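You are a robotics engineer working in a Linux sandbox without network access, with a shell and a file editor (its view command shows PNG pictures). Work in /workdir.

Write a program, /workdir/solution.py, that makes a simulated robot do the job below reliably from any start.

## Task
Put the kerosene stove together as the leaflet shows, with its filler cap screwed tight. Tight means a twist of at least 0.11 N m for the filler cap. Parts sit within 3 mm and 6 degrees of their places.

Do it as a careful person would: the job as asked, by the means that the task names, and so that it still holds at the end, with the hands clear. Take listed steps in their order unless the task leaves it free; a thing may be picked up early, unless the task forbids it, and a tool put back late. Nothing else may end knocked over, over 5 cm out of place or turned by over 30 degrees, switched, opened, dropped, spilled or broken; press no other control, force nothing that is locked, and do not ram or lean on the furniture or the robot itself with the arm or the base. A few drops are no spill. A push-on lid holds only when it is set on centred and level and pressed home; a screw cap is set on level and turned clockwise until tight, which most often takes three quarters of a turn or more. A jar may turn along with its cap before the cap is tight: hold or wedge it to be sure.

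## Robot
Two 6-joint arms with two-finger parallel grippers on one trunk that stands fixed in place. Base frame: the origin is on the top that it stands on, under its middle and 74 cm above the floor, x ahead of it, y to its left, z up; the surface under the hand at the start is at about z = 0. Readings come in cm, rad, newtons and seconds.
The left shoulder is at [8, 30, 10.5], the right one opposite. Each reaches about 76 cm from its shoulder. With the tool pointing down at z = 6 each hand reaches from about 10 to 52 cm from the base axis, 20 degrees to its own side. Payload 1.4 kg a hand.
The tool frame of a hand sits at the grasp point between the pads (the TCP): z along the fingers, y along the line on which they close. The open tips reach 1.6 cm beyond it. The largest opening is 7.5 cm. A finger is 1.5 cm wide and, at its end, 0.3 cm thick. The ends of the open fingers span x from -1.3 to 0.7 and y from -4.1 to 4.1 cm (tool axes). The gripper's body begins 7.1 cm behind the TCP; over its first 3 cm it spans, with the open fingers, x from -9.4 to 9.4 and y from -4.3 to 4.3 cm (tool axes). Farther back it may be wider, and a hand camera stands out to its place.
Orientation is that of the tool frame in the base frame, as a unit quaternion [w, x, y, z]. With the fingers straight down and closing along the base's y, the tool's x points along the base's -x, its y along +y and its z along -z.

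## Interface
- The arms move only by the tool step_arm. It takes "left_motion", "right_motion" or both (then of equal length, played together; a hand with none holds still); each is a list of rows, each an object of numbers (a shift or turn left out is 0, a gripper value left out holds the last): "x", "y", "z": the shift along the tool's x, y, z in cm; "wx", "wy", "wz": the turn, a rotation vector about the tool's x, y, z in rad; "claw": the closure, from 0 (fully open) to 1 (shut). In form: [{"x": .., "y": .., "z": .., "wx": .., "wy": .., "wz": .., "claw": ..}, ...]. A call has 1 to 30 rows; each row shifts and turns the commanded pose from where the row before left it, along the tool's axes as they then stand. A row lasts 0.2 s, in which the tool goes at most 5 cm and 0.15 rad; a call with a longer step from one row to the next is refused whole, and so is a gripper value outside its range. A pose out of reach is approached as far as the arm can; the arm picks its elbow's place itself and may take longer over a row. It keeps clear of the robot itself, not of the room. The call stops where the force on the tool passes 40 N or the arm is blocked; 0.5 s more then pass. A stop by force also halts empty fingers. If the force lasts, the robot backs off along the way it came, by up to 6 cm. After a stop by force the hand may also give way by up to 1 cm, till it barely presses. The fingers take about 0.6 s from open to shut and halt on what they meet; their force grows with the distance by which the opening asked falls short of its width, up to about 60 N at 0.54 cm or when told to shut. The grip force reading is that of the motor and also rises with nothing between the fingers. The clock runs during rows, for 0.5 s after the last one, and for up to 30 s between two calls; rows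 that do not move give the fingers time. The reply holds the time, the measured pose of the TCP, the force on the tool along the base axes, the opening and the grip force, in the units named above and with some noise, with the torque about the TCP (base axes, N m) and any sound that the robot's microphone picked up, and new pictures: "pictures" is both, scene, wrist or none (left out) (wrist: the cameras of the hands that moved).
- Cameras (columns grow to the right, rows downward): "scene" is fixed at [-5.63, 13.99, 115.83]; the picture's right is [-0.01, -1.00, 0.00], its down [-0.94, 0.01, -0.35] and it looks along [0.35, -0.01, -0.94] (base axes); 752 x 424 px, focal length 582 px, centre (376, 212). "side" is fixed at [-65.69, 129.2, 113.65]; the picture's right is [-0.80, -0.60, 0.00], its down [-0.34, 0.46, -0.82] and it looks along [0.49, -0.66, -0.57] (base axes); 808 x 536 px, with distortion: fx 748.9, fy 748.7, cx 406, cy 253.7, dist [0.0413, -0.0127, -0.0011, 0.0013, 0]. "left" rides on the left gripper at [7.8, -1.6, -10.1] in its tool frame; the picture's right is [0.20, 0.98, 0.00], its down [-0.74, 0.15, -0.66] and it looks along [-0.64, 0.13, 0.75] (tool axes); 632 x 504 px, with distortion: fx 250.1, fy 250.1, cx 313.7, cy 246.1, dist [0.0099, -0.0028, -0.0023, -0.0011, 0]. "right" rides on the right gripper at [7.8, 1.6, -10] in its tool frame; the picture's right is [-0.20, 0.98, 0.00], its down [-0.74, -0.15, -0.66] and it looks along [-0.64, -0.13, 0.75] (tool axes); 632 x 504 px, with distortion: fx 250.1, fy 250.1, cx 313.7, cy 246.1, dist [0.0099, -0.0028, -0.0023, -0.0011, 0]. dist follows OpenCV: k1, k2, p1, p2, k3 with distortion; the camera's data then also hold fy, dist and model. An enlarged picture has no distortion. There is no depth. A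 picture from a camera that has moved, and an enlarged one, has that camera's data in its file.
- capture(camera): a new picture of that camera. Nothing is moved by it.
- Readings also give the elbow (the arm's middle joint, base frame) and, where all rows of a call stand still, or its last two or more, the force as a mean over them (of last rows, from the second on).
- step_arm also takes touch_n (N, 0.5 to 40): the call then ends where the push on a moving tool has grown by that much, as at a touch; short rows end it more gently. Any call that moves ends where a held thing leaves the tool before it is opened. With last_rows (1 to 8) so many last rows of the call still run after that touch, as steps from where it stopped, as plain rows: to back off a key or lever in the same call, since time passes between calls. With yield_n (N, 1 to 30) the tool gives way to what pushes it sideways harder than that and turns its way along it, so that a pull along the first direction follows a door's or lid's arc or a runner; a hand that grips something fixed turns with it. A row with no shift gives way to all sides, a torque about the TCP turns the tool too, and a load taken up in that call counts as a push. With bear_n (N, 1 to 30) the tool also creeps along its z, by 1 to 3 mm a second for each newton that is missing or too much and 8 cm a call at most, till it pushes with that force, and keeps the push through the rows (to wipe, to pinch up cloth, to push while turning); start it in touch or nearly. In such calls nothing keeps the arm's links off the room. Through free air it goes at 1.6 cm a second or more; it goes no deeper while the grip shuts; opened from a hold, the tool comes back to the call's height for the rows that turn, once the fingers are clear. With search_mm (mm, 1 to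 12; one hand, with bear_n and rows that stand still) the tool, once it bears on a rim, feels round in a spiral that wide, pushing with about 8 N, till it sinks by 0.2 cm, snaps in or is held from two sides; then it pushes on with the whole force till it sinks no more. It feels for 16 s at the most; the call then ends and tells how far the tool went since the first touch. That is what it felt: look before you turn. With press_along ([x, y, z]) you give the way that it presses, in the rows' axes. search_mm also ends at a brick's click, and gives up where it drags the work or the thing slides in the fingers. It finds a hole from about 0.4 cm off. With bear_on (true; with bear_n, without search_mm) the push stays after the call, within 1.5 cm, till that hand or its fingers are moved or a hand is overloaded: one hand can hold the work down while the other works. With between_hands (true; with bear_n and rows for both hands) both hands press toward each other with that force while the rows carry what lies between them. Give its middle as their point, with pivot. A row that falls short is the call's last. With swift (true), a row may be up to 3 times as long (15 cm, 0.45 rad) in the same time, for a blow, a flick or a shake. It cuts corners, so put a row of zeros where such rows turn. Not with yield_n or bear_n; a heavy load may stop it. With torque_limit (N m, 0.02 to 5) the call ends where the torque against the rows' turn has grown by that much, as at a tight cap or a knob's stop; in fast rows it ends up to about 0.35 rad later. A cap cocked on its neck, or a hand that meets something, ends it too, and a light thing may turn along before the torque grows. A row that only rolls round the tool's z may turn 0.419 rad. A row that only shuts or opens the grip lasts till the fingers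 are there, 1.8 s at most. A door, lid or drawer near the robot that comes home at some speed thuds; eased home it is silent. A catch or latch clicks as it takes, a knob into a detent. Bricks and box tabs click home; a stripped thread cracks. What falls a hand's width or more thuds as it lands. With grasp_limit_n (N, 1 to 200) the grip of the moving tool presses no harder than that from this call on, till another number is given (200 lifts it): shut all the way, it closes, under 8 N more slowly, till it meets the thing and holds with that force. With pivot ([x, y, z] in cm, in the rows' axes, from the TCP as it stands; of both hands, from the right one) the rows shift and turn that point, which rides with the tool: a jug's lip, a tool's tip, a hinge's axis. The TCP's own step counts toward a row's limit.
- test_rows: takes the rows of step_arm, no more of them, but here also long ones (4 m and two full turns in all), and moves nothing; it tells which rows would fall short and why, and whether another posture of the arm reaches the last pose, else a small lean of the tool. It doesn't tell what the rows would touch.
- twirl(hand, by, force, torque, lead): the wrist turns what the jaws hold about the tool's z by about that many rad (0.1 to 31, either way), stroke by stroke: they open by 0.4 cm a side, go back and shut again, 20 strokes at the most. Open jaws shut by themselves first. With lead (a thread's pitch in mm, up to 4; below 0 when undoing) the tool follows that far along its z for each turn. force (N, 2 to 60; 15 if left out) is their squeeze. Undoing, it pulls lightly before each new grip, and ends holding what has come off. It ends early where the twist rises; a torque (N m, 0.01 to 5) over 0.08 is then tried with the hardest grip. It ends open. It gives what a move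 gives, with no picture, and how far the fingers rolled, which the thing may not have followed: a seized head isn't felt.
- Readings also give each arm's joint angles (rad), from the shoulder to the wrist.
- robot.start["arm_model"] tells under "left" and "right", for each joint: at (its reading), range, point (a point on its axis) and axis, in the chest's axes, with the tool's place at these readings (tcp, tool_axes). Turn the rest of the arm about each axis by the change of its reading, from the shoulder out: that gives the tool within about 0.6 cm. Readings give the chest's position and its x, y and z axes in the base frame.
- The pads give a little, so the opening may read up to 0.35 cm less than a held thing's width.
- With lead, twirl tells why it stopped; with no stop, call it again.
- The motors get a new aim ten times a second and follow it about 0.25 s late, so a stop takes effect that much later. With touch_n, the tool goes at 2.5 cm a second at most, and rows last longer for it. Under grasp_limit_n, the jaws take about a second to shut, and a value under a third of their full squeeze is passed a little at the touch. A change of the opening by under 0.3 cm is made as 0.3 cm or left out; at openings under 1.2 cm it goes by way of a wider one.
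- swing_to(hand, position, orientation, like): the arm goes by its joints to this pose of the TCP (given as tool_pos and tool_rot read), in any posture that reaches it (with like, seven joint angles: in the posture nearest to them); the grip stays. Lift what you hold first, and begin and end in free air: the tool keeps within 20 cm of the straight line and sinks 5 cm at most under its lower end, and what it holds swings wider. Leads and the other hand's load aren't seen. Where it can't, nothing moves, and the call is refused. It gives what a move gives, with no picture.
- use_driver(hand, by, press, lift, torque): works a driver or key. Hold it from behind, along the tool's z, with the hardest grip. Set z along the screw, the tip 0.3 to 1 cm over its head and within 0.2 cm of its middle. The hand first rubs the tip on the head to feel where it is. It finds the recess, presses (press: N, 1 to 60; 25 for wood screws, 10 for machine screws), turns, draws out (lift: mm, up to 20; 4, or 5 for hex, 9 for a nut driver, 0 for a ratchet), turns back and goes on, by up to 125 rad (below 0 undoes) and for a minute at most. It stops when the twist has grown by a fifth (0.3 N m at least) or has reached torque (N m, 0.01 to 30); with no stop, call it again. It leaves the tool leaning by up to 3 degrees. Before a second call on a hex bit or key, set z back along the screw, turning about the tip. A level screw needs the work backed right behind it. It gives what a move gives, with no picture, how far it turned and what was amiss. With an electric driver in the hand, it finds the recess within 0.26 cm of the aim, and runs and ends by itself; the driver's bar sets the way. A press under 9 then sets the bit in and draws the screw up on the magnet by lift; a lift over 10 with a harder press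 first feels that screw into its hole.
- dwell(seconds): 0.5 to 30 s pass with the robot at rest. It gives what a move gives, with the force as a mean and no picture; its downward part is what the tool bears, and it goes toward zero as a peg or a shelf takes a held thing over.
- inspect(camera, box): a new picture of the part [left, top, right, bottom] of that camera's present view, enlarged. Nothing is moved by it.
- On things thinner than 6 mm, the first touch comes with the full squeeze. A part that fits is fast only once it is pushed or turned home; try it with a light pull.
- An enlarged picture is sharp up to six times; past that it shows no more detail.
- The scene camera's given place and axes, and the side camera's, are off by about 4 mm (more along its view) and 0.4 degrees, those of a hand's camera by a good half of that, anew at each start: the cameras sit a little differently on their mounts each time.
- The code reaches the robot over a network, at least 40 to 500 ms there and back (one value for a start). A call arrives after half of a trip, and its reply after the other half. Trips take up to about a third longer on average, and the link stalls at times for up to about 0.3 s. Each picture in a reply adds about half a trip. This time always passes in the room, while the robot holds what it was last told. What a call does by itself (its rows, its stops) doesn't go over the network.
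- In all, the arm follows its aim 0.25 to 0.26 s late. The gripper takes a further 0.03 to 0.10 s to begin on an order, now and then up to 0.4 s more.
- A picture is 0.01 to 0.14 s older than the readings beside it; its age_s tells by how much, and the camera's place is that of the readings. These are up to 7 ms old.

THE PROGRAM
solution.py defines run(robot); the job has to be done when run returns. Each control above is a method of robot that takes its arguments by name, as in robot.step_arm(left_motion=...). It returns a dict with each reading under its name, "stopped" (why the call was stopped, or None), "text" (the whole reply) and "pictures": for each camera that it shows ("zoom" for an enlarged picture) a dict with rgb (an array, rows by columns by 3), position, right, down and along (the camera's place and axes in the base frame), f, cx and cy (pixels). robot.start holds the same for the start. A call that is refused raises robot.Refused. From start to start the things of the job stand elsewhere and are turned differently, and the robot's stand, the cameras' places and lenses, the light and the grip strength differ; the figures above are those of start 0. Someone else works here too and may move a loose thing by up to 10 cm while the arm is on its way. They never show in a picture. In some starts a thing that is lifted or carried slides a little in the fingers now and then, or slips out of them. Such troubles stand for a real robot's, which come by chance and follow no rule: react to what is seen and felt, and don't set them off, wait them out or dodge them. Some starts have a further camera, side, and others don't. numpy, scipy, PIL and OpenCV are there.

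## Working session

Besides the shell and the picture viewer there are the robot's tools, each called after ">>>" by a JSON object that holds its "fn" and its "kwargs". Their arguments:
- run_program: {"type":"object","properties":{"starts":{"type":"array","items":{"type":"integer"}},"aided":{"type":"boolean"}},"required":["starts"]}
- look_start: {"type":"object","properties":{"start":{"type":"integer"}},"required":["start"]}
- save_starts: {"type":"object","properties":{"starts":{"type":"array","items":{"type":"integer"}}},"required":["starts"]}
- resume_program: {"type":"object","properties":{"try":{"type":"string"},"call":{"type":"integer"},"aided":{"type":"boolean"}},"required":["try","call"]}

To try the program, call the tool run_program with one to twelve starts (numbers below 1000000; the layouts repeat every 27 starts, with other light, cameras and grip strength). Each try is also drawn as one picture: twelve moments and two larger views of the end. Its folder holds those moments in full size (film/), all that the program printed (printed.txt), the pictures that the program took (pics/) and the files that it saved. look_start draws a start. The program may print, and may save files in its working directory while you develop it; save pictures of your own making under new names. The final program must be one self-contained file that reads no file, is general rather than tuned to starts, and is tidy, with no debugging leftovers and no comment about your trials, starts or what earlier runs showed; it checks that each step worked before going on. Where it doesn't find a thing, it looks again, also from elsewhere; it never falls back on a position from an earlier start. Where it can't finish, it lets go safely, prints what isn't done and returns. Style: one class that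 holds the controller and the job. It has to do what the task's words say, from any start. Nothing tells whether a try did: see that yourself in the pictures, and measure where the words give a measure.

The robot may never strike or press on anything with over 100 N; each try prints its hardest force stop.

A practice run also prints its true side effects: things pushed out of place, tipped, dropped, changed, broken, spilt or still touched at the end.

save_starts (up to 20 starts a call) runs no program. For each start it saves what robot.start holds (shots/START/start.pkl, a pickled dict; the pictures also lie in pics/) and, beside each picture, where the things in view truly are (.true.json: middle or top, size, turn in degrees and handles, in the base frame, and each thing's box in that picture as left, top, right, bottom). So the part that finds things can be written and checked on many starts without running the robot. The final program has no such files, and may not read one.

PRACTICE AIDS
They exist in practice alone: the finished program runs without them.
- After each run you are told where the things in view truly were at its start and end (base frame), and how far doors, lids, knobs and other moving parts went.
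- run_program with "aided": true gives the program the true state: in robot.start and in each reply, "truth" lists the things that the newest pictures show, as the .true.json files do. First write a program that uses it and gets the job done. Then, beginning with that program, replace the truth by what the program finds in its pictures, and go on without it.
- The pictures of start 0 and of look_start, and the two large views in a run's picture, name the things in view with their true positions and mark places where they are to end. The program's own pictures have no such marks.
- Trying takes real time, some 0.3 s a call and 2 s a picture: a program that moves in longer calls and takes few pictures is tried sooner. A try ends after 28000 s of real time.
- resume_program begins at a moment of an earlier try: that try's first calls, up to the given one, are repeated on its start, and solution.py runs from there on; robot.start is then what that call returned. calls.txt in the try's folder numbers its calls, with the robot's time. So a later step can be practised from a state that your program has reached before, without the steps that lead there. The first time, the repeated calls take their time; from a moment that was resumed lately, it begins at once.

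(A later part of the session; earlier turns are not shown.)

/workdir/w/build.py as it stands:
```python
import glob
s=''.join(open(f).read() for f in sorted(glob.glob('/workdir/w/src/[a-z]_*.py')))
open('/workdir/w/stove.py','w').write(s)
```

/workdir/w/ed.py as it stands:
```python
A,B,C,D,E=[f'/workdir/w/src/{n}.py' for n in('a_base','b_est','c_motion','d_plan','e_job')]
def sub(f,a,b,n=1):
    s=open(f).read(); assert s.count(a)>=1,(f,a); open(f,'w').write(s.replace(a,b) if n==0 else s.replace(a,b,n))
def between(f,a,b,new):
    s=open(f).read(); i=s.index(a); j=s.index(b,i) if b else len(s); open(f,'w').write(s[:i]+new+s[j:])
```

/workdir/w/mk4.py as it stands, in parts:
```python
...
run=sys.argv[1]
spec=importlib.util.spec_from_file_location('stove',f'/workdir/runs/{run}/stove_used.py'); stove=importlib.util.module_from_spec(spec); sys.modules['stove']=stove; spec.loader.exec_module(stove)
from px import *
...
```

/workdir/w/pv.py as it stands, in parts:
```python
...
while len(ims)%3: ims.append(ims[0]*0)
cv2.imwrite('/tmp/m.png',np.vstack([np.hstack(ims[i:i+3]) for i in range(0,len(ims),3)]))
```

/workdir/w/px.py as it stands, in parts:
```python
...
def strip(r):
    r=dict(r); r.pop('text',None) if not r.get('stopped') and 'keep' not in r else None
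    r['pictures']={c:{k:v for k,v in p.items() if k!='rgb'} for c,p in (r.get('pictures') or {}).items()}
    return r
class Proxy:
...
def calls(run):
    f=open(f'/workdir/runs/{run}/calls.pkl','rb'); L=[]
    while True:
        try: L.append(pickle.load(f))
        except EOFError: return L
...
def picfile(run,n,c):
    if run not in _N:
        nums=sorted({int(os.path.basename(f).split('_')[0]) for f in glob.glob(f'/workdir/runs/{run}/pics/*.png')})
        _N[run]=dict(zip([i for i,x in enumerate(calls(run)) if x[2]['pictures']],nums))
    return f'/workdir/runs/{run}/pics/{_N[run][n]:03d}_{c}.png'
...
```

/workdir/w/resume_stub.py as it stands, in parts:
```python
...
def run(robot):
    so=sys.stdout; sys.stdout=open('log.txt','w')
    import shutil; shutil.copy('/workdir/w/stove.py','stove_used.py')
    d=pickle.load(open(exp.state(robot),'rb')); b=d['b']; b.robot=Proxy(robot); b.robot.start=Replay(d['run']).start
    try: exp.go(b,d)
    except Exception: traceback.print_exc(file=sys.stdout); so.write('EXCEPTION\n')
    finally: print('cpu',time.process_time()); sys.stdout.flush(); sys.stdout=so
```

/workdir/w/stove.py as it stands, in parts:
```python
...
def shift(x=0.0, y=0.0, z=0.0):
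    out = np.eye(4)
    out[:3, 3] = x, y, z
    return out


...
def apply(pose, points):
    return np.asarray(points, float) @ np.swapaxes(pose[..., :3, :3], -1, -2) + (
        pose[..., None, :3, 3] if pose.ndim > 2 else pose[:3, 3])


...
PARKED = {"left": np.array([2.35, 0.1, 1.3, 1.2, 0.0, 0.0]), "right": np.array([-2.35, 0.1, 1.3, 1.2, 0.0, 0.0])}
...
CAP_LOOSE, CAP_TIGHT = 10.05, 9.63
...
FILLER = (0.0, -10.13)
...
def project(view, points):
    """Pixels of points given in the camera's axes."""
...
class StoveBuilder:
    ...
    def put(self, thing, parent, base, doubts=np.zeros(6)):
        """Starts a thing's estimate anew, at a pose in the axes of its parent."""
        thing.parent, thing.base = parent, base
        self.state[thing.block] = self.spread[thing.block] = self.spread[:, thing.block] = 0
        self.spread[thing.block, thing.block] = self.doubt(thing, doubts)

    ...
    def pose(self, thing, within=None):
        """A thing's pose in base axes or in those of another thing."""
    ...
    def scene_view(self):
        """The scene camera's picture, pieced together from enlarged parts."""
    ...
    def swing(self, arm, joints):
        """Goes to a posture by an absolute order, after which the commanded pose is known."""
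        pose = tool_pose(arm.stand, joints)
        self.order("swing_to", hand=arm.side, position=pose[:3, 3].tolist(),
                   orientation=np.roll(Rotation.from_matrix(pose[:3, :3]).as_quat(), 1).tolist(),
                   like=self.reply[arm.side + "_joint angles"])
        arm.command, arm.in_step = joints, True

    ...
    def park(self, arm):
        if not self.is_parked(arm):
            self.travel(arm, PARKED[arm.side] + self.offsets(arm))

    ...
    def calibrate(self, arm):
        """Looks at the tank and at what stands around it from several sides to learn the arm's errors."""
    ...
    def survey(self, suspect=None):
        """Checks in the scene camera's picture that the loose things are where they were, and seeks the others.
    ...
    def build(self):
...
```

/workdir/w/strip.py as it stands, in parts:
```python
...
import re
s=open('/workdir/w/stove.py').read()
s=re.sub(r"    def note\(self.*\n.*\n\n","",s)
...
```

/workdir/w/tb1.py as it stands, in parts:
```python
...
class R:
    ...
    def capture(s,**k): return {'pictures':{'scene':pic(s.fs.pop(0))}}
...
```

```bash
cd /workdir/w; L=../runs/030_start112/log.txt; awk -F'[][]' '$2>=462 && $2<=480' $L | grep -v "miss\|check\|dip\|down" | cut -c1-150 | head -24; cat pv.py | head -30; python3 - <<'E'
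from px import *
import cv2,numpy as np
run='030_start112'; L=calls(run); T=[]
for n in (380,385,401,403,407,425,442,459):
    c=list(L[n][2]['pictures'])[0]; im=cv2.resize(cv2.imread(picfile(run,n,c)),(474,378)); cv2.putText(im,f'{n}{c}',(3,14),0,0.5,(0,255,255)); T.append(im)
cv2.imwrite('/tmp/m.png',np.vstack([np.hstack(T[:4]),np.hstack(T[4:])]))
E
```

```text
[463]   see plate True share 0.71 shown 0.85 sur 1 rank 0 [ 0.   -0.02 -0.    0.58 -0.31 -0.7 ]
[463] SEEK leg [16.57 33.43 10.82] [-11.93   4.13   8.58]
[463]   rod leg [16.56 33.4   8.05] [-0.01  0.01  1.  ] [0.07 0.38 0.47]
[463] ===== leg left 4.27 tilt 0.42 w 1.4 t 806.4 
[465]   see plate True share 0.71 shown 0.77 sur 6 rank 0 [ 0.02 -0.07  0.02  2.54 -0.11 -2.36]
[465]   see leg rack True share 0.74 shown 0.87 sur 7 rank 0 [ 0.01  0.01 -0.03  0.44  0.93  0.38]
[465]   see leg True share 0.88 shown 0.82 sur 1 rank 0 [ 0.06  0.04 -0.    0.55  0.22 -0.38]
[467] width 1.25 56.2 astray [-0.03  0.02  0.01 -0.28  0.51  0.29]
[468] lifted 4.5 5.63 1.25
[470]   see tank True share 0.85 shown 0.15 sur 4 rank 0 [ 0.05 -0.02 -0.    0.54  2.17  1.59]
[470]   see drum True share 0.74 shown 0.61 sur 6 rank 0 [ 0.02  0.01 -0.    0.17 -0.75 -0.06]
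[470]   see wide sleeve True share 0.87 shown 0.61 sur 0 rank 0 [ 0.01  0.    0.    0.01 -0.14  0.06]
[470]   see narrow sleeve True share 0.89 shown 0.08 sur 0 rank 0 [-0.    0.    0.    0.03  0.01 -0.  ]
[470]   see spreader True share 0.80 shown 1.00 sur 0 rank 0 [ 0.01  0.   -0.   -0.09 -0.01  0.05]
[470]   see leg True share 0.90 shown 0.48 sur 0 rank 0 [ 0.01  0.01  0.    0.05 -0.13  0.01]
[470]   see leg False share 0.45 shown 0.43 sur 0 rank 0 [ 0.    0.   -0.    0.04 -0.03 -0.05]
[470]   see leg True share 0.92 shown 0.65 sur 1 rank 0 [-0.02 -0.07 -0.01  1.12 -0.38  0.14]
[472]   see tank True share 0.78 shown 0.11 sur 4 rank 0 [-0.01 -0.01  0.01 -0.24 -1.05 -0.52]
[472]   see drum True share 0.80 shown 0.36 sur 4 rank 0 [ 0.01  0.   -0.01 -0.43 -0.21 -0.23]
[472]   see wide sleeve True share 0.92 shown 0.34 sur 1 rank 0 [ 0.    0.01  0.   -0.11  0.01 -0.21]
[472]   see spreader True share 0.83 shown 0.60 sur 1 rank 0 [ 0.01  0.01 -0.   -0.07  0.03 -0.24]
[472]   see leg True share 0.95 shown 0.70 sur 0 rank 0 [-0.    0.02  0.01 -0.06 -0.05  0.03]
import sys,cv2,numpy as np
from px import *
run=sys.argv[1]; L=calls(run); ims=[]
for n in map(int,sys.argv[2:]):
    for c in L[n][2]['pictures']:
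        im=cv2.imread(picfile(run,n,c)); im=cv2.resize(im,(632,504)); cv2.putText(im,f'{n} {c}',(5,20),0,.7,(0,0,255),2); ims.append(im)
while len(ims)%3: ims.append(ims[0]*0)
cv2.imwrite('/tmp/m.png',np.vstack([np.hstack(ims[i:i+3]) for i in range(0,len(ims),3)]))Traceback (most recent call last):
  File "<stdin>", line 5, in <module>
IndexError: list index out of range
```

View /tmp/m.png

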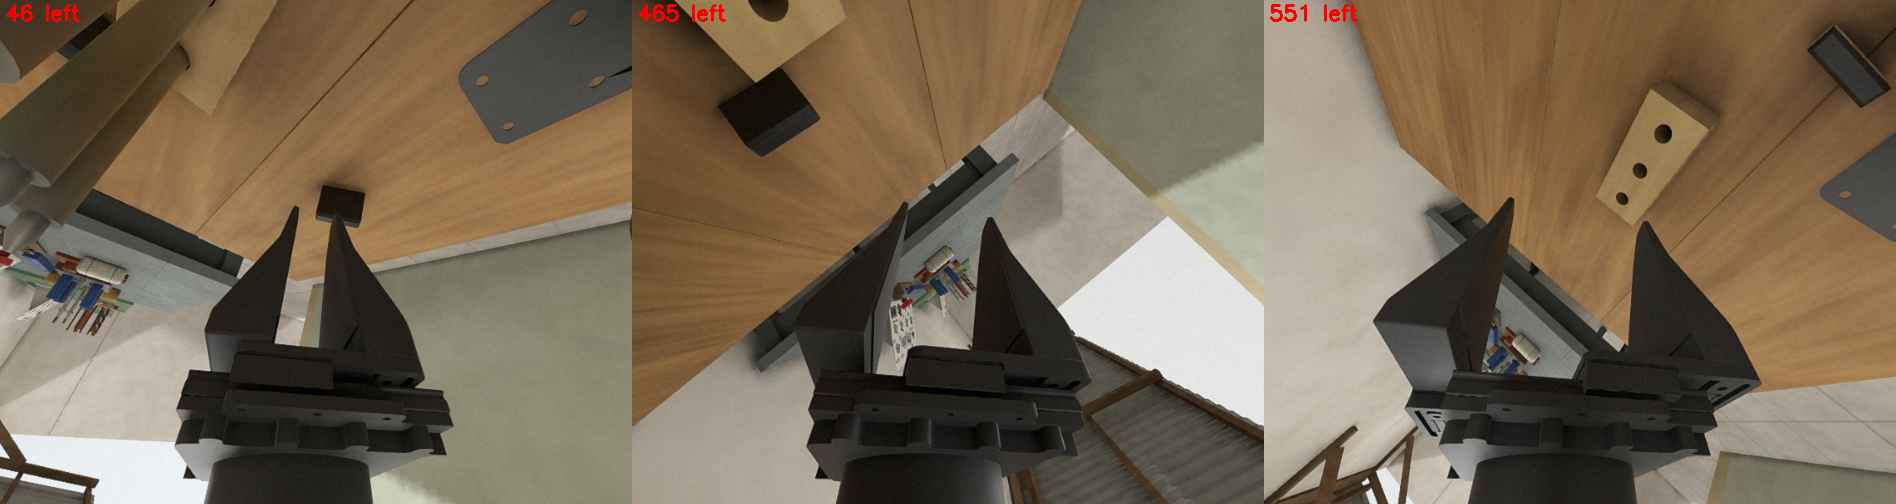

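```bash
cd /workdir/w; python3 pv.py 030_start112 380 386 401 403 407 463; awk '/    def ground/,/    def is_lying/' src/b_est.py | sed -n 6,90p
```

```text
    def rod_unrest(self, kind, middles, axes):
        """How far the two halves of rods with these middles and axes are from resting on something."""
        along = np.linspace(-0.48, 0.48, 20).reshape(2, 10, 1) * SHAPES[kind].height
        points = middles[:, None, None] + along * axes[:, None, None]
        gaps = self.clearance(np.insert(points, 3, SHAPES[kind].radius, -1), [arm.body for arm in self.arms], 0.0)
        return np.minimum(abs(gaps), 1.5).sum(1)

    def rod_guesses(self, view, kind):
        """Middles and axes of rods that would lie over the slim patches of their hue in a metal view."""
        camera, radius, count = self.pose(view.camera), SHAPES[kind].radius, 4000
        hues, seen = map(to_map, from_above(view, camera, radius))
        hue = hues[..., int(RODS[kind][0, 2])]
        slim = cv2.blur(cv2.morphologyEx(hue, cv2.MORPH_TOPHAT, np.ones((11, 11), np.uint8)), (3, 3))
        odds = (slim * seen * self.table).ravel().astype(float) ** 4 + 1e-9
        middles = np.insert(self.random.choice(MAP_PLACES.reshape(-1, 2), count, p=odds / odds.sum()), 2, radius, 1)
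        rises = self.random.exponential(3.0, count) * (self.random.random(count) < 0.6)
        middles += (camera[:3, 3] - middles) * rises[:, None] / camera[2, 3]
        pitches = self.random.normal(0, 2 * rises / SHAPES[kind].height)
        return middles, np.c_[(*polar(np.cos(pitches), self.random.uniform(0, 2 * np.pi, count)), np.sin(pitches))]

    def fit_rod(self, thing, middles, axes):
        """Improves guesses at a fallen rod by all its views; gives the best pose and each view's evidence for it."""
        half, radius, eye = thing.shape.height / 2, thing.shape.radius, self.pose(thing.views[0].camera)[:3, 3]
        for jitter in np.geomspace(0.8, 0.06, 10):
            evidence = np.array([self.rod_evidence(view, thing.kind, middles, axes) for view in thing.views])
            costs = 0.07 * self.rod_unrest(thing.kind, middles, axes) + 0.003 * length(middles - thing.last)
            best = np.repeat((costs - evidence.sum(0)).argsort()[:25], 30)
            ends = middles[best[0]] + np.outer((-half, half), axes[best[0]])
            steps = self.random.normal(0, jitter, (2, len(best), 4)) * (np.arange(len(best))[:, None] % 30) / 30
            steps = steps[..., :3] + 3 * steps[..., 3:] * unit(eye - middles[best])
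            middles, axes = middles[best] + steps[0], unit(axes[best] + steps[1] / half)
            axes[2::3] *= -1
        ends[ends[:, 2] < radius + 0.45, 2] = radius
        return rod_pose(*ends), evidence[:, best[0]]

    def find_rod(self, view, thing):
        """Seeks a rod in this view and the earlier ones; it counts as found once views from several sides agree."""
        seats, middle = self.free_seats(thing), (0, 0, thing.shape.height / 2)
        holes = {hole: self.pose(hole.parent) @ hole.pose for hole in seats + self.free_holes(thing)}
        around = self.ground(self.random.normal(thing.last, 4, (1500, 3)))
        feet = np.vstack([around] + [pose[:3, 3] for pose in holes.values()])
        thing.views = thing.views[-3:] + [self.metal_view(view)]
        guesses = [self.rod_guesses(one, thing.kind) for one in thing.views] + [(feet + middle, 0 * feet + (0, 0, 1))]
        pose, evidence = self.fit_rod(thing, *map(np.vstack, zip(*guesses)))
        thing.lead = apply(pose, middle) if evidence.sum() > 0.3 else None
        self.note("  rod", thing.kind, apply(pose, middle), pose[:3, 2], evidence)
        if len(evidence) < 3 or np.sum(evidence > 0.2) < 2 or evidence.sum() < 0.7:
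            return False
        for hole, place in holes.items():
            if lean(pose) < 0.2 and length((apply(pose, middle) - apply(place, middle)) / (1, 1, 3)) < 0.9:
                self.put(thing, hole.parent, hole.pose, ASKEW[1] / 2)
                thing.seat = hole if hole in seats else None
                return True
        self.put(thing, None, shift(*self.ground(apply(pose, [middle]))[0]) if lean(pose) < 0.1 else pose, FALLEN)
        return True

    def see_rod(self, view, thing):
        """Adds a view of a lying rod to the earlier ones; tells whether it bears them out."""
        before, thing.base = self.pose(thing), None
        thing.views = thing.views[-3:] + [self.metal_view(view)]
        pose, evidence = self.fit_rod(thing, apply(before, [(0, 0, thing.shape.height / 2)]), before[None, :3, 2])
        self.put(thing, None, pose, FALLEN)
        self.note("  see rod", self.miss(thing, before), evidence)
        return evidence[-1] > -0.15 and length(self.miss(thing, before) * (4, 4, 4, 1, 1, 1)) < 2

    def see_held(self, view, thing, play):
        """Fits a held part to a view; one that does not show where it was is sought lower down in the fingers."""
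        base, down = thing.base, -self.pose(thing.parent)[2, :3] * play[3:]
        if self.see(view, thing, 0.3, extras=SLID * play):
            return
        for depth in (1.4, 0.7):
            thing.base = shift(*depth * down) @ base
            if self.see(view, thing, 0.55, shown=0.25, extras=1.5 * SLID[1:2] * play):
                return
        thing.base = base

    def see_reversed(self, view, leg):
        """Whether a view shows a held leg's peg where its foot should be; if so, the estimate is mended."""
        is_reversed = self.match(view, Record(**{**vars(leg), "shape": PEG_BELOW})).share > 0.45
        if is_reversed:
            self.put(leg, leg.parent, self.pose(leg, leg.parent) @ shift(z=13.52) @ turn(0, np.pi), SLID[1] / 2)
        return is_reversed

    def choose(self, view, thing, places, least):
```

View /tmp/m.png

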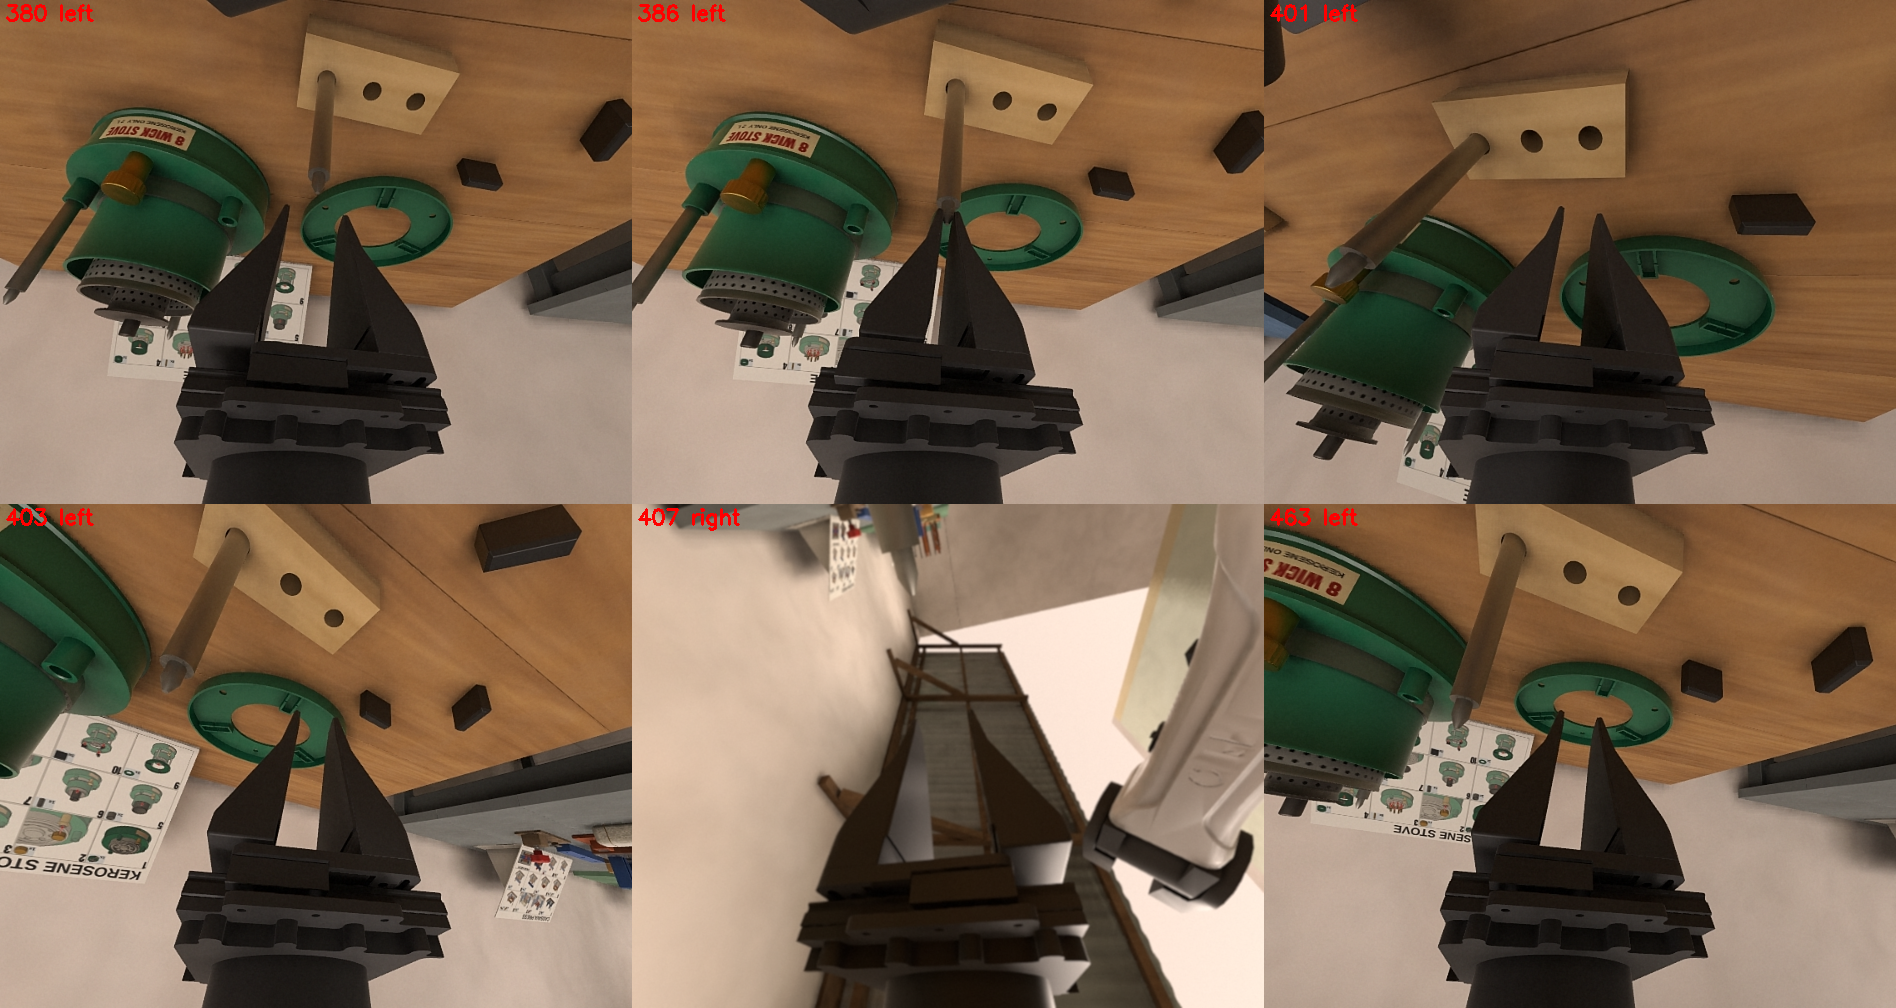

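```bash
cd /workdir/w; python3 - <<'E'
from ed import *
sub(B,"/ (1, 1, 3)) < 0.9","/ (1, 1, 6)) < 0.9")
E
python3 build.py; python3 ends.py 030; python3 smoke.py 019_start3 2>&1 | tail -2
```

```text
WATCH [ -7.673 -19.238  15.428]
ok True
```

View /tmp/ends.png

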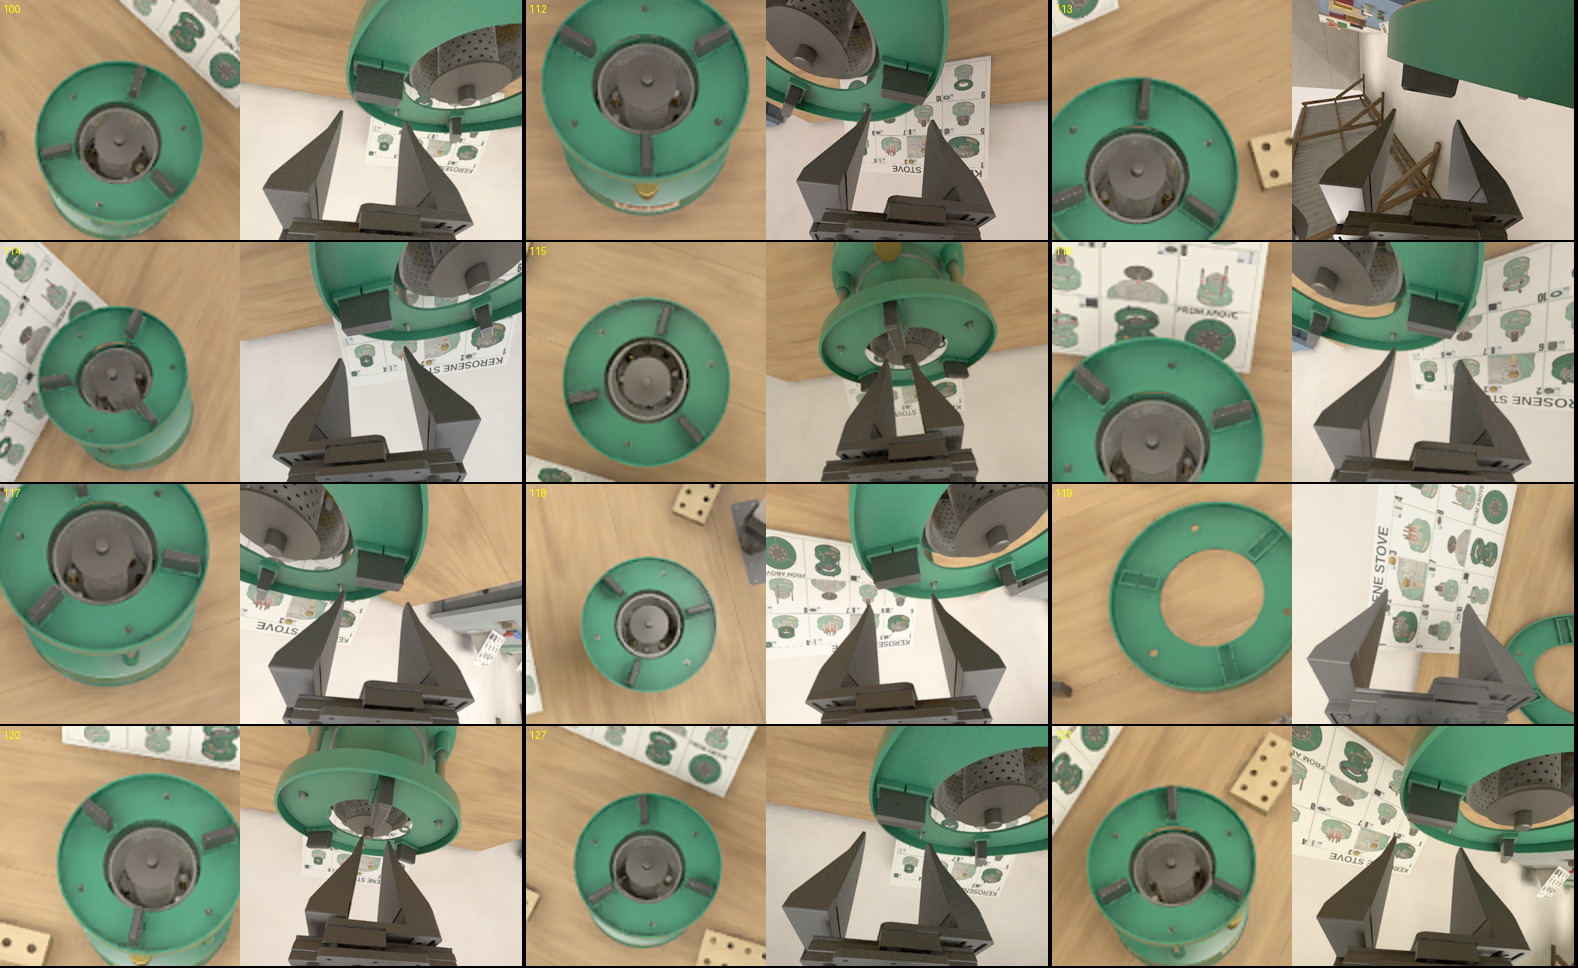

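```bash
cd /workdir/w; cat > ../solution.py <<'E'
import sys,time,traceback; sys.path.insert(0,'/workdir/w')
from stove import *
from px import Proxy
np.set_printoptions(suppress=True,linewidth=200)
class B(StoveBuilder):
    def prepare(b):
        for parts,seats in b.steps[:-1]:
            for p,s in zip(parts,seats):
                b.put(p,s.parent,s.pose if p is not b.cap else shift(*FILLER,CAP_TIGHT),(0.02,0.02,0.02,0.05,0.05,0.1)); p.seat=s
        sup=b.supports; b.loose=[t for t in b.loose if t not in sup]
        for a in b.arms: b.swing(a,PARKED[a.side])
        b.survey(); v=b.scene_view(); seats=b.steps[-1][1]; sh=[]
        for s in seats:
            b.put(sup[0],s.parent,s.pose,(0.02,0.02,0.02,0.05,0.05,0.1)); px=project(v,apply(b.pose(sup[0],v.camera),(0,0,3.))).astype(int); sh.append(float(v.rgb[px[1],px[0],1])-v.rgb[px[1],px[0],0])
        print(sh)
        for p,k in zip(sup,np.argsort(sh)[:2]): b.put(p,seats[k].parent,seats[k].pose,(0.02,0.02,0.02,0.05,0.05,0.1)); p.seat=seats[k]
        b.loose+=sup; sup[2].last=np.array([47.,38.,3.])
        for a in b.arms: b.calibrate(a); b.park(a)
        b.survey()
def run(robot):
    so=sys.stdout; sys.stdout=open('log.txt','w')
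    import shutil; shutil.copy('/workdir/w/stove.py','stove_used.py')
    b=B(Proxy(robot))
    try: b.build()
    except Exception: traceback.print_exc(file=sys.stdout); so.write('EXCEPTION\n')
    finally: print('cpu',time.process_time()); sys.stdout.flush(); sys.stdout=so
E
cp ../solution.py solution_res.py
```

```text
(no output)
```

>>> {"fn": "resume_program", "kwargs": {"try": "029_start100", "call": 538}}

```text
start 100: the program crashed; ended at 823 s after 0 calls; force stops 0; side effects: none; picture: runs/031_start100/film.png
truly, at the start (base frame, cm): stove tank middle [33.1, 3.9, 5.2], turned -46.0 degrees; wick tube middle [14.6, -3.0, 4.0], turned -127.0 degrees; wick tube middle [12.5, -5.9, 4.0], turned -127.0 degrees; wick tube middle [10.4, -8.8, 4.0], turned -127.0 degrees; wick tube middle [8.2, -11.7, 4.0], turned -127.0 degrees; wick tube middle [18.2, -5.6, 4.0], turned -127.0 degrees; wick tube middle [16.0, -8.5, 4.0], turned -127.0 degrees; wick tube middle [13.9, -11.4, 4.0], turned -127.0 degrees; wick tube middle [11.8, -14.3, 4.0], turned -127.0 degrees; draught drum middle [24.9, -21.8, 3.9], turned 53.0 degrees; wide burner sleeve middle [-1.4, -15.6, 4.9], turned 139.0 degrees; narrow burner sleeve middle [16.1, 25.4, 5.7], turned 88.0 degrees; flame spreader middle [2.9, 13.3, 1.5], turned 107.0 degrees; stove leg middle [43.9, 33.4, 8.3], turned -134.0 degrees; stove leg middle [41.1, 30.5, 8.3], turned -135.0 degrees; stove leg middle [38.2, 27.7, 8.3], turned -135.0 degrees
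truly, at the end (base frame, cm): stove tank middle [33.1, 3.9, 5.2], turned -46.0 degrees; wick tube middle [37.0, 2.2, 9.4], turned -74.0 degrees; wick tube middle [37.1, 5.5, 9.4], turned -11.0 degrees; wick tube middle [29.1, 5.6, 9.4], turned -74.0 degrees; wick tube middle [34.7, 0.0, 9.4], turned -74.0 degrees; wick tube middle [34.7, 7.8, 9.4], turned -91.0 degrees; wick tube middle [31.4, 0.0, 9.4], turned -109.0 degrees; wick tube middle [31.4, 7.9, 9.4], turned -107.0 degrees; wick tube middle [29.0, 2.3, 9.4], turned -108.0 degrees; draught drum middle [33.1, 3.9, 12.7], turned 82.0 degrees; wide burner sleeve middle [33.1, 3.9, 13.7], turned -148.0 degrees; narrow burner sleeve middle [33.1, 4.0, 14.5], turned 58.0 degrees; flame spreader middle [33.1, 3.9, 20.8], turned 33.0 degrees; stove leg middle [23.4, 6.6, 13.7], turned 179.0 degrees; stove leg middle [40.3, 10.9, 13.7], turned -166.0 degrees; stove leg middle [35.5, -5.8, 13.7], turned -165.0 degrees
Traceback (most recent call last):
  File "solution.py", line 23, in run
    b=B(Proxy(robot))
  File "/workdir/w/stove.py", line 899, in __init__
    self.scene = self.new_thing("camera", None, camera_pose(robot.start["pictures"]["scene"]),
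                                                            ~~~~~~~~~~~~~~~~~~~~~~~^^^^^^^^^
KeyError: 'scene'
```

```bash
cd /workdir/w; python3 - <<'E'
s=open('solution_res.py').read()
s=s.replace("    b=B(Proxy(robot))\n","    r=Proxy(robot); r.start=dict(r.start,pictures={c:r.capture(camera=c)['pictures'][c] for c in ('scene','left','right')}); b=B(r)\n")
open('solution_res.py','w').write(s); open('../solution.py','w').write(s)
E
grep -n "def new_arm" -A32 src/b_est.py
```

```text
164:    def new_arm(self, side):
165-        """An arm's unknowns: its joints' errors, the place of its foot and that of its camera."""
166-        joints = read_joints(self.reply, side)
167-        arm = Record(side=side, stand=shift(*SHOULDER[side]), joints=joints, way=joints[None], play=np.zeros(6),
168-                     command=joints, in_step=False, bias=np.zeros(6), droop=np.zeros(6), friction=np.ones(6),
169-                     opening=self.reply[side + "_grip_width"], held=None, grip=None, shunned=[],
170-                     errors=self.new_block(ARM_ERRORS[:, 1]), drift=self.new_block(ARM_DRIFT))
171-        self.state[arm.errors] = ARM_ERRORS[:, 0]
172-        arm.foot = self.new_thing("foot", None, arm.stand, (0.006, 0.008, 0.001, 2, 2, 2))
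173-        arm.hand = self.new_thing("hand", arm.foot, np.eye(4))
174-        arm.hand.arm = arm
175-        arm.body = self.new_thing("arm", None, np.eye(4))
176-        arm.body.shape = arm_shape(arm.stand, joints)
177-        mount = inverse(read_tool(self.reply, side)) @ camera_pose(self.reply["pictures"][side])
178-        arm.camera = self.new_thing("camera", arm.hand, mount, (0.003, 0.003, 0.003, 0.15, 0.15, 0.3))
179-        self.measure(arm.hand, tool_pose(arm.stand, joints), (1, 1, 1, 0.25, 0.25, 0.25))
180-        return arm
181-
182-    def other(self, arm):
183-        return self.arms[arm is self.arms[0]]
184-
185-    def measure(self, thing, pose, doubts):
186-        """Takes in that a thing is at a pose, within doubts in the thing's axes."""
187-        now, slopes = self.frame(thing)
188-        slopes = adjoint(inverse(now)) @ slopes
189-        gain = np.linalg.solve(slopes @ self.spread @ slopes.T + np.diag(np.square(doubts)), slopes @ self.spread).T
190-        self.state += gain @ to_step(inverse(now) @ pose)
191-        self.spread -= gain @ slopes @ self.spread
192-
193-    def put(self, thing, parent, base, doubts=np.zeros(6)):
194-        """Starts a thing's estimate anew, at a pose in the axes of its parent."""
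195-        thing.parent, thing.base = parent, base
196-        self.state[thing.block] = self.spread[thing.block] = self.spread[:, thing.block] = 0
```

>>> {"fn": "resume_program", "kwargs": {"try": "029_start100", "call": 538}}

```text
start 100: the program ran to its end; ended at 1049 s after 161 calls; force stops 0; side effects: none; picture: runs/032_start100/film.png
truly, at the start (base frame, cm): stove tank middle [33.1, 3.9, 5.2], turned -46.0 degrees; wick tube middle [14.6, -3.0, 4.0], turned -127.0 degrees; wick tube middle [12.5, -5.9, 4.0], turned -127.0 degrees; wick tube middle [10.4, -8.8, 4.0], turned -127.0 degrees; wick tube middle [8.2, -11.7, 4.0], turned -127.0 degrees; wick tube middle [18.2, -5.6, 4.0], turned -127.0 degrees; wick tube middle [16.0, -8.5, 4.0], turned -127.0 degrees; wick tube middle [13.9, -11.4, 4.0], turned -127.0 degrees; wick tube middle [11.8, -14.3, 4.0], turned -127.0 degrees; draught drum middle [24.9, -21.8, 3.9], turned 53.0 degrees; wide burner sleeve middle [-1.4, -15.6, 4.9], turned 139.0 degrees; narrow burner sleeve middle [16.1, 25.4, 5.7], turned 88.0 degrees; flame spreader middle [2.9, 13.3, 1.5], turned 107.0 degrees; stove leg middle [43.9, 33.4, 8.3], turned -134.0 degrees; stove leg middle [41.1, 30.5, 8.3], turned -135.0 degrees; stove leg middle [38.2, 27.7, 8.3], turned -135.0 degrees
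truly, at the end (base frame, cm): stove tank middle [33.1, 3.9, 5.2], turned -46.0 degrees; wick tube middle [31.4, 0.0, 9.4], turned -109.0 degrees; draught drum middle [33.1, 3.9, 12.7], turned 82.0 degrees; wide burner sleeve middle [33.1, 3.9, 13.7], turned -148.0 degrees; narrow burner sleeve middle [33.1, 4.0, 14.5], turned 58.0 degrees; flame spreader middle [33.1, 3.9, 20.8], turned 33.0 degrees; stove leg middle [23.4, 6.6, 13.7], turned 179.0 degrees; stove leg middle [40.3, 10.9, 13.7], turned -166.0 degrees; stove leg middle [35.5, -5.8, 13.7], turned -165.0 degrees; drip ring middle [33.1, 3.9, 20.7], turned -166.0 degrees; pan rest middle [26.4, -2.6, 22.0], turned -136.0 degrees; pan rest middle [42.2, 1.4, 22.0], turned 164.0 degrees; pan rest middle [30.8, 13.1, 22.0], turned -76.0 degrees; shea butter jar middle [-48.1, -77.8, 2.3], turned -135.0 degrees; toffee box middle [-57.3, -68.6, 1.8], turned -45.0 degrees
```

```bash
cd /workdir/w; cp final_v1.py ../solution.py; grep -v "miss\|check\|dip\|down\|  see \|fingers 0\|choose" ../runs/032_start100/log.txt | cut -c1-170 | head -60
```

```text
[15]   find tank [-0.    0.   -0.79 33.19  4.05 -0.03]
[15]   find wick rack [ 0.    0.    0.95 13.53 -8.47 -0.  ]
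[15]   find leg rack [-0.    0.    0.8  40.68 30.39 -0.  ]
[np.float64(-3.0), np.float64(-3.0), np.float64(38.0)]
[31] errors [ 0.92  0.27  0.19  1.59 -0.12 -4.31 -0.11  0.23  0.   -0.12  0.11 -0.66  0.24  0.08  0.07  0.11  0.08  0.11 -0.09  1.06  0.66] [ 0.09  0.03  0.   -0.88  4.25
[40] errors [-0.   -0.47 -0.21 -2.37 -3.63 -4.12 -0.12  0.39 -0.37 -0.06 -0.74  0.43  0.18  0.1   0.09  0.1   0.09  0.09 -0.05  0.93  0.34] [-0.02 -0.06 -0.   -2.95  4.5 
[52]    cand [47.7  36.3   0.56] [ 0.32 -0.95  0.  ] 0.75
[52]    cand [47.7  36.3   0.56] [-0.32  0.95  0.  ] 0.61
[52]    cand [58.5  78.9   0.56] [0.61 0.79 0.  ] 0.49
[52]    cand [58.5  78.9   0.56] [-0.61 -0.79  0.  ] 0.46
[52]   find support [ 1.57  0.22  0.22 47.   38.16  0.57]
[52] TROUBLE there is no way to take the support to its place
[62]    cand [47.7  36.3   0.56] [ 0.32 -0.95  0.  ] 0.75
[62]    cand [47.7  36.3   0.56] [-0.32  0.95  0.  ] 0.61
[62]    cand [58.5  78.9   0.56] [0.61 0.79 0.  ] 0.49
[62]    cand [58.5  78.9   0.56] [-0.61 -0.79  0.  ] 0.46
[62]   find support [ 1.57  0.22  0.22 47.01 38.14  0.57]
[62] TROUBLE there is no way to take the support to its place
[72]    cand [47.7  36.3   0.56] [ 0.32 -0.95  0.  ] 0.75
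[72]    cand [47.7  36.3   0.56] [-0.32  0.95  0.  ] 0.6
[72]    cand [58.5  78.6   0.56] [0.61 0.79 0.  ] 0.46
[72]   find support [ 1.57  0.22  0.22 47.02 38.13  0.57]
[72] TROUBLE there is no way to take the support to its place
[84] SEEK support [47.02 38.13  0.23] [-4.65 12.06 20.91]
[84]    cand [47.1  37.2   0.56] [ 0.16 -0.99  0.  ] 0.76
[84]    cand [47.1  37.2   0.56] [-0.16  0.99  0.  ] 0.74
[86] SEEK support [47.21 37.31  0.6 ] [  0.47 -12.28  21.76]
[86]    cand [48.   37.8   0.56] [ 0.32 -0.95  0.  ] 0.65
[86]    cand [48.   37.8   0.56] [-0.32  0.95  0.  ] 0.58
[86]    cand [89.7  50.1   0.56] [0.74 0.68 0.  ] 0.54
[86]    cand [89.7  50.1   0.56] [-0.74 -0.68  0.  ] 0.51
[86] ===== support left 26.21 tilt -1.85 w 4.3 t 890.9 RELAY [ 1.125 12.   ]
[94] width 4.33 51.9 astray [-0.02 -0.05 -0.03 -0.76  3.4  -0.1 ]
[95] lifted 5.5 6.26 4.33
[105] seated [ 0.    0.04 -0.    2.24  0.07  0.88] felt 2.36 True
[105] ===== support right 17.14 tilt -0.8 w 4.3 t 930.6 RELAY [ 33. -18.]
[119] width 4.33 52.2 astray [ 0.03  0.01 -0.03  1.07 -1.02  0.33]
[120] lifted 1.5 2.09 4.33
[135] seated [-0.    0.    0.12 -0.14 -2.68  0.07] felt 4.17 True
[135] ===== support right 2.69 tilt 0.65 w 1.12 t 1000.5 
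[141] width 1.14 51.8 astray [-0.02  0.    0.04 -1.05  0.2  -0.16]
[142] lifted 1.5 1.85 1.14
[147] WATCH [-9.63 21.37 14.61]
[158] seated [-0.13  0.03  0.    0.04  0.04  0.7 ] felt -0.53 True
The stove is put together.
cpu 39.582050355
```

```bash
cd /workdir/w; python3 build.py; cp solution_dev.py ../solution.py
```

```text
(no output)
```

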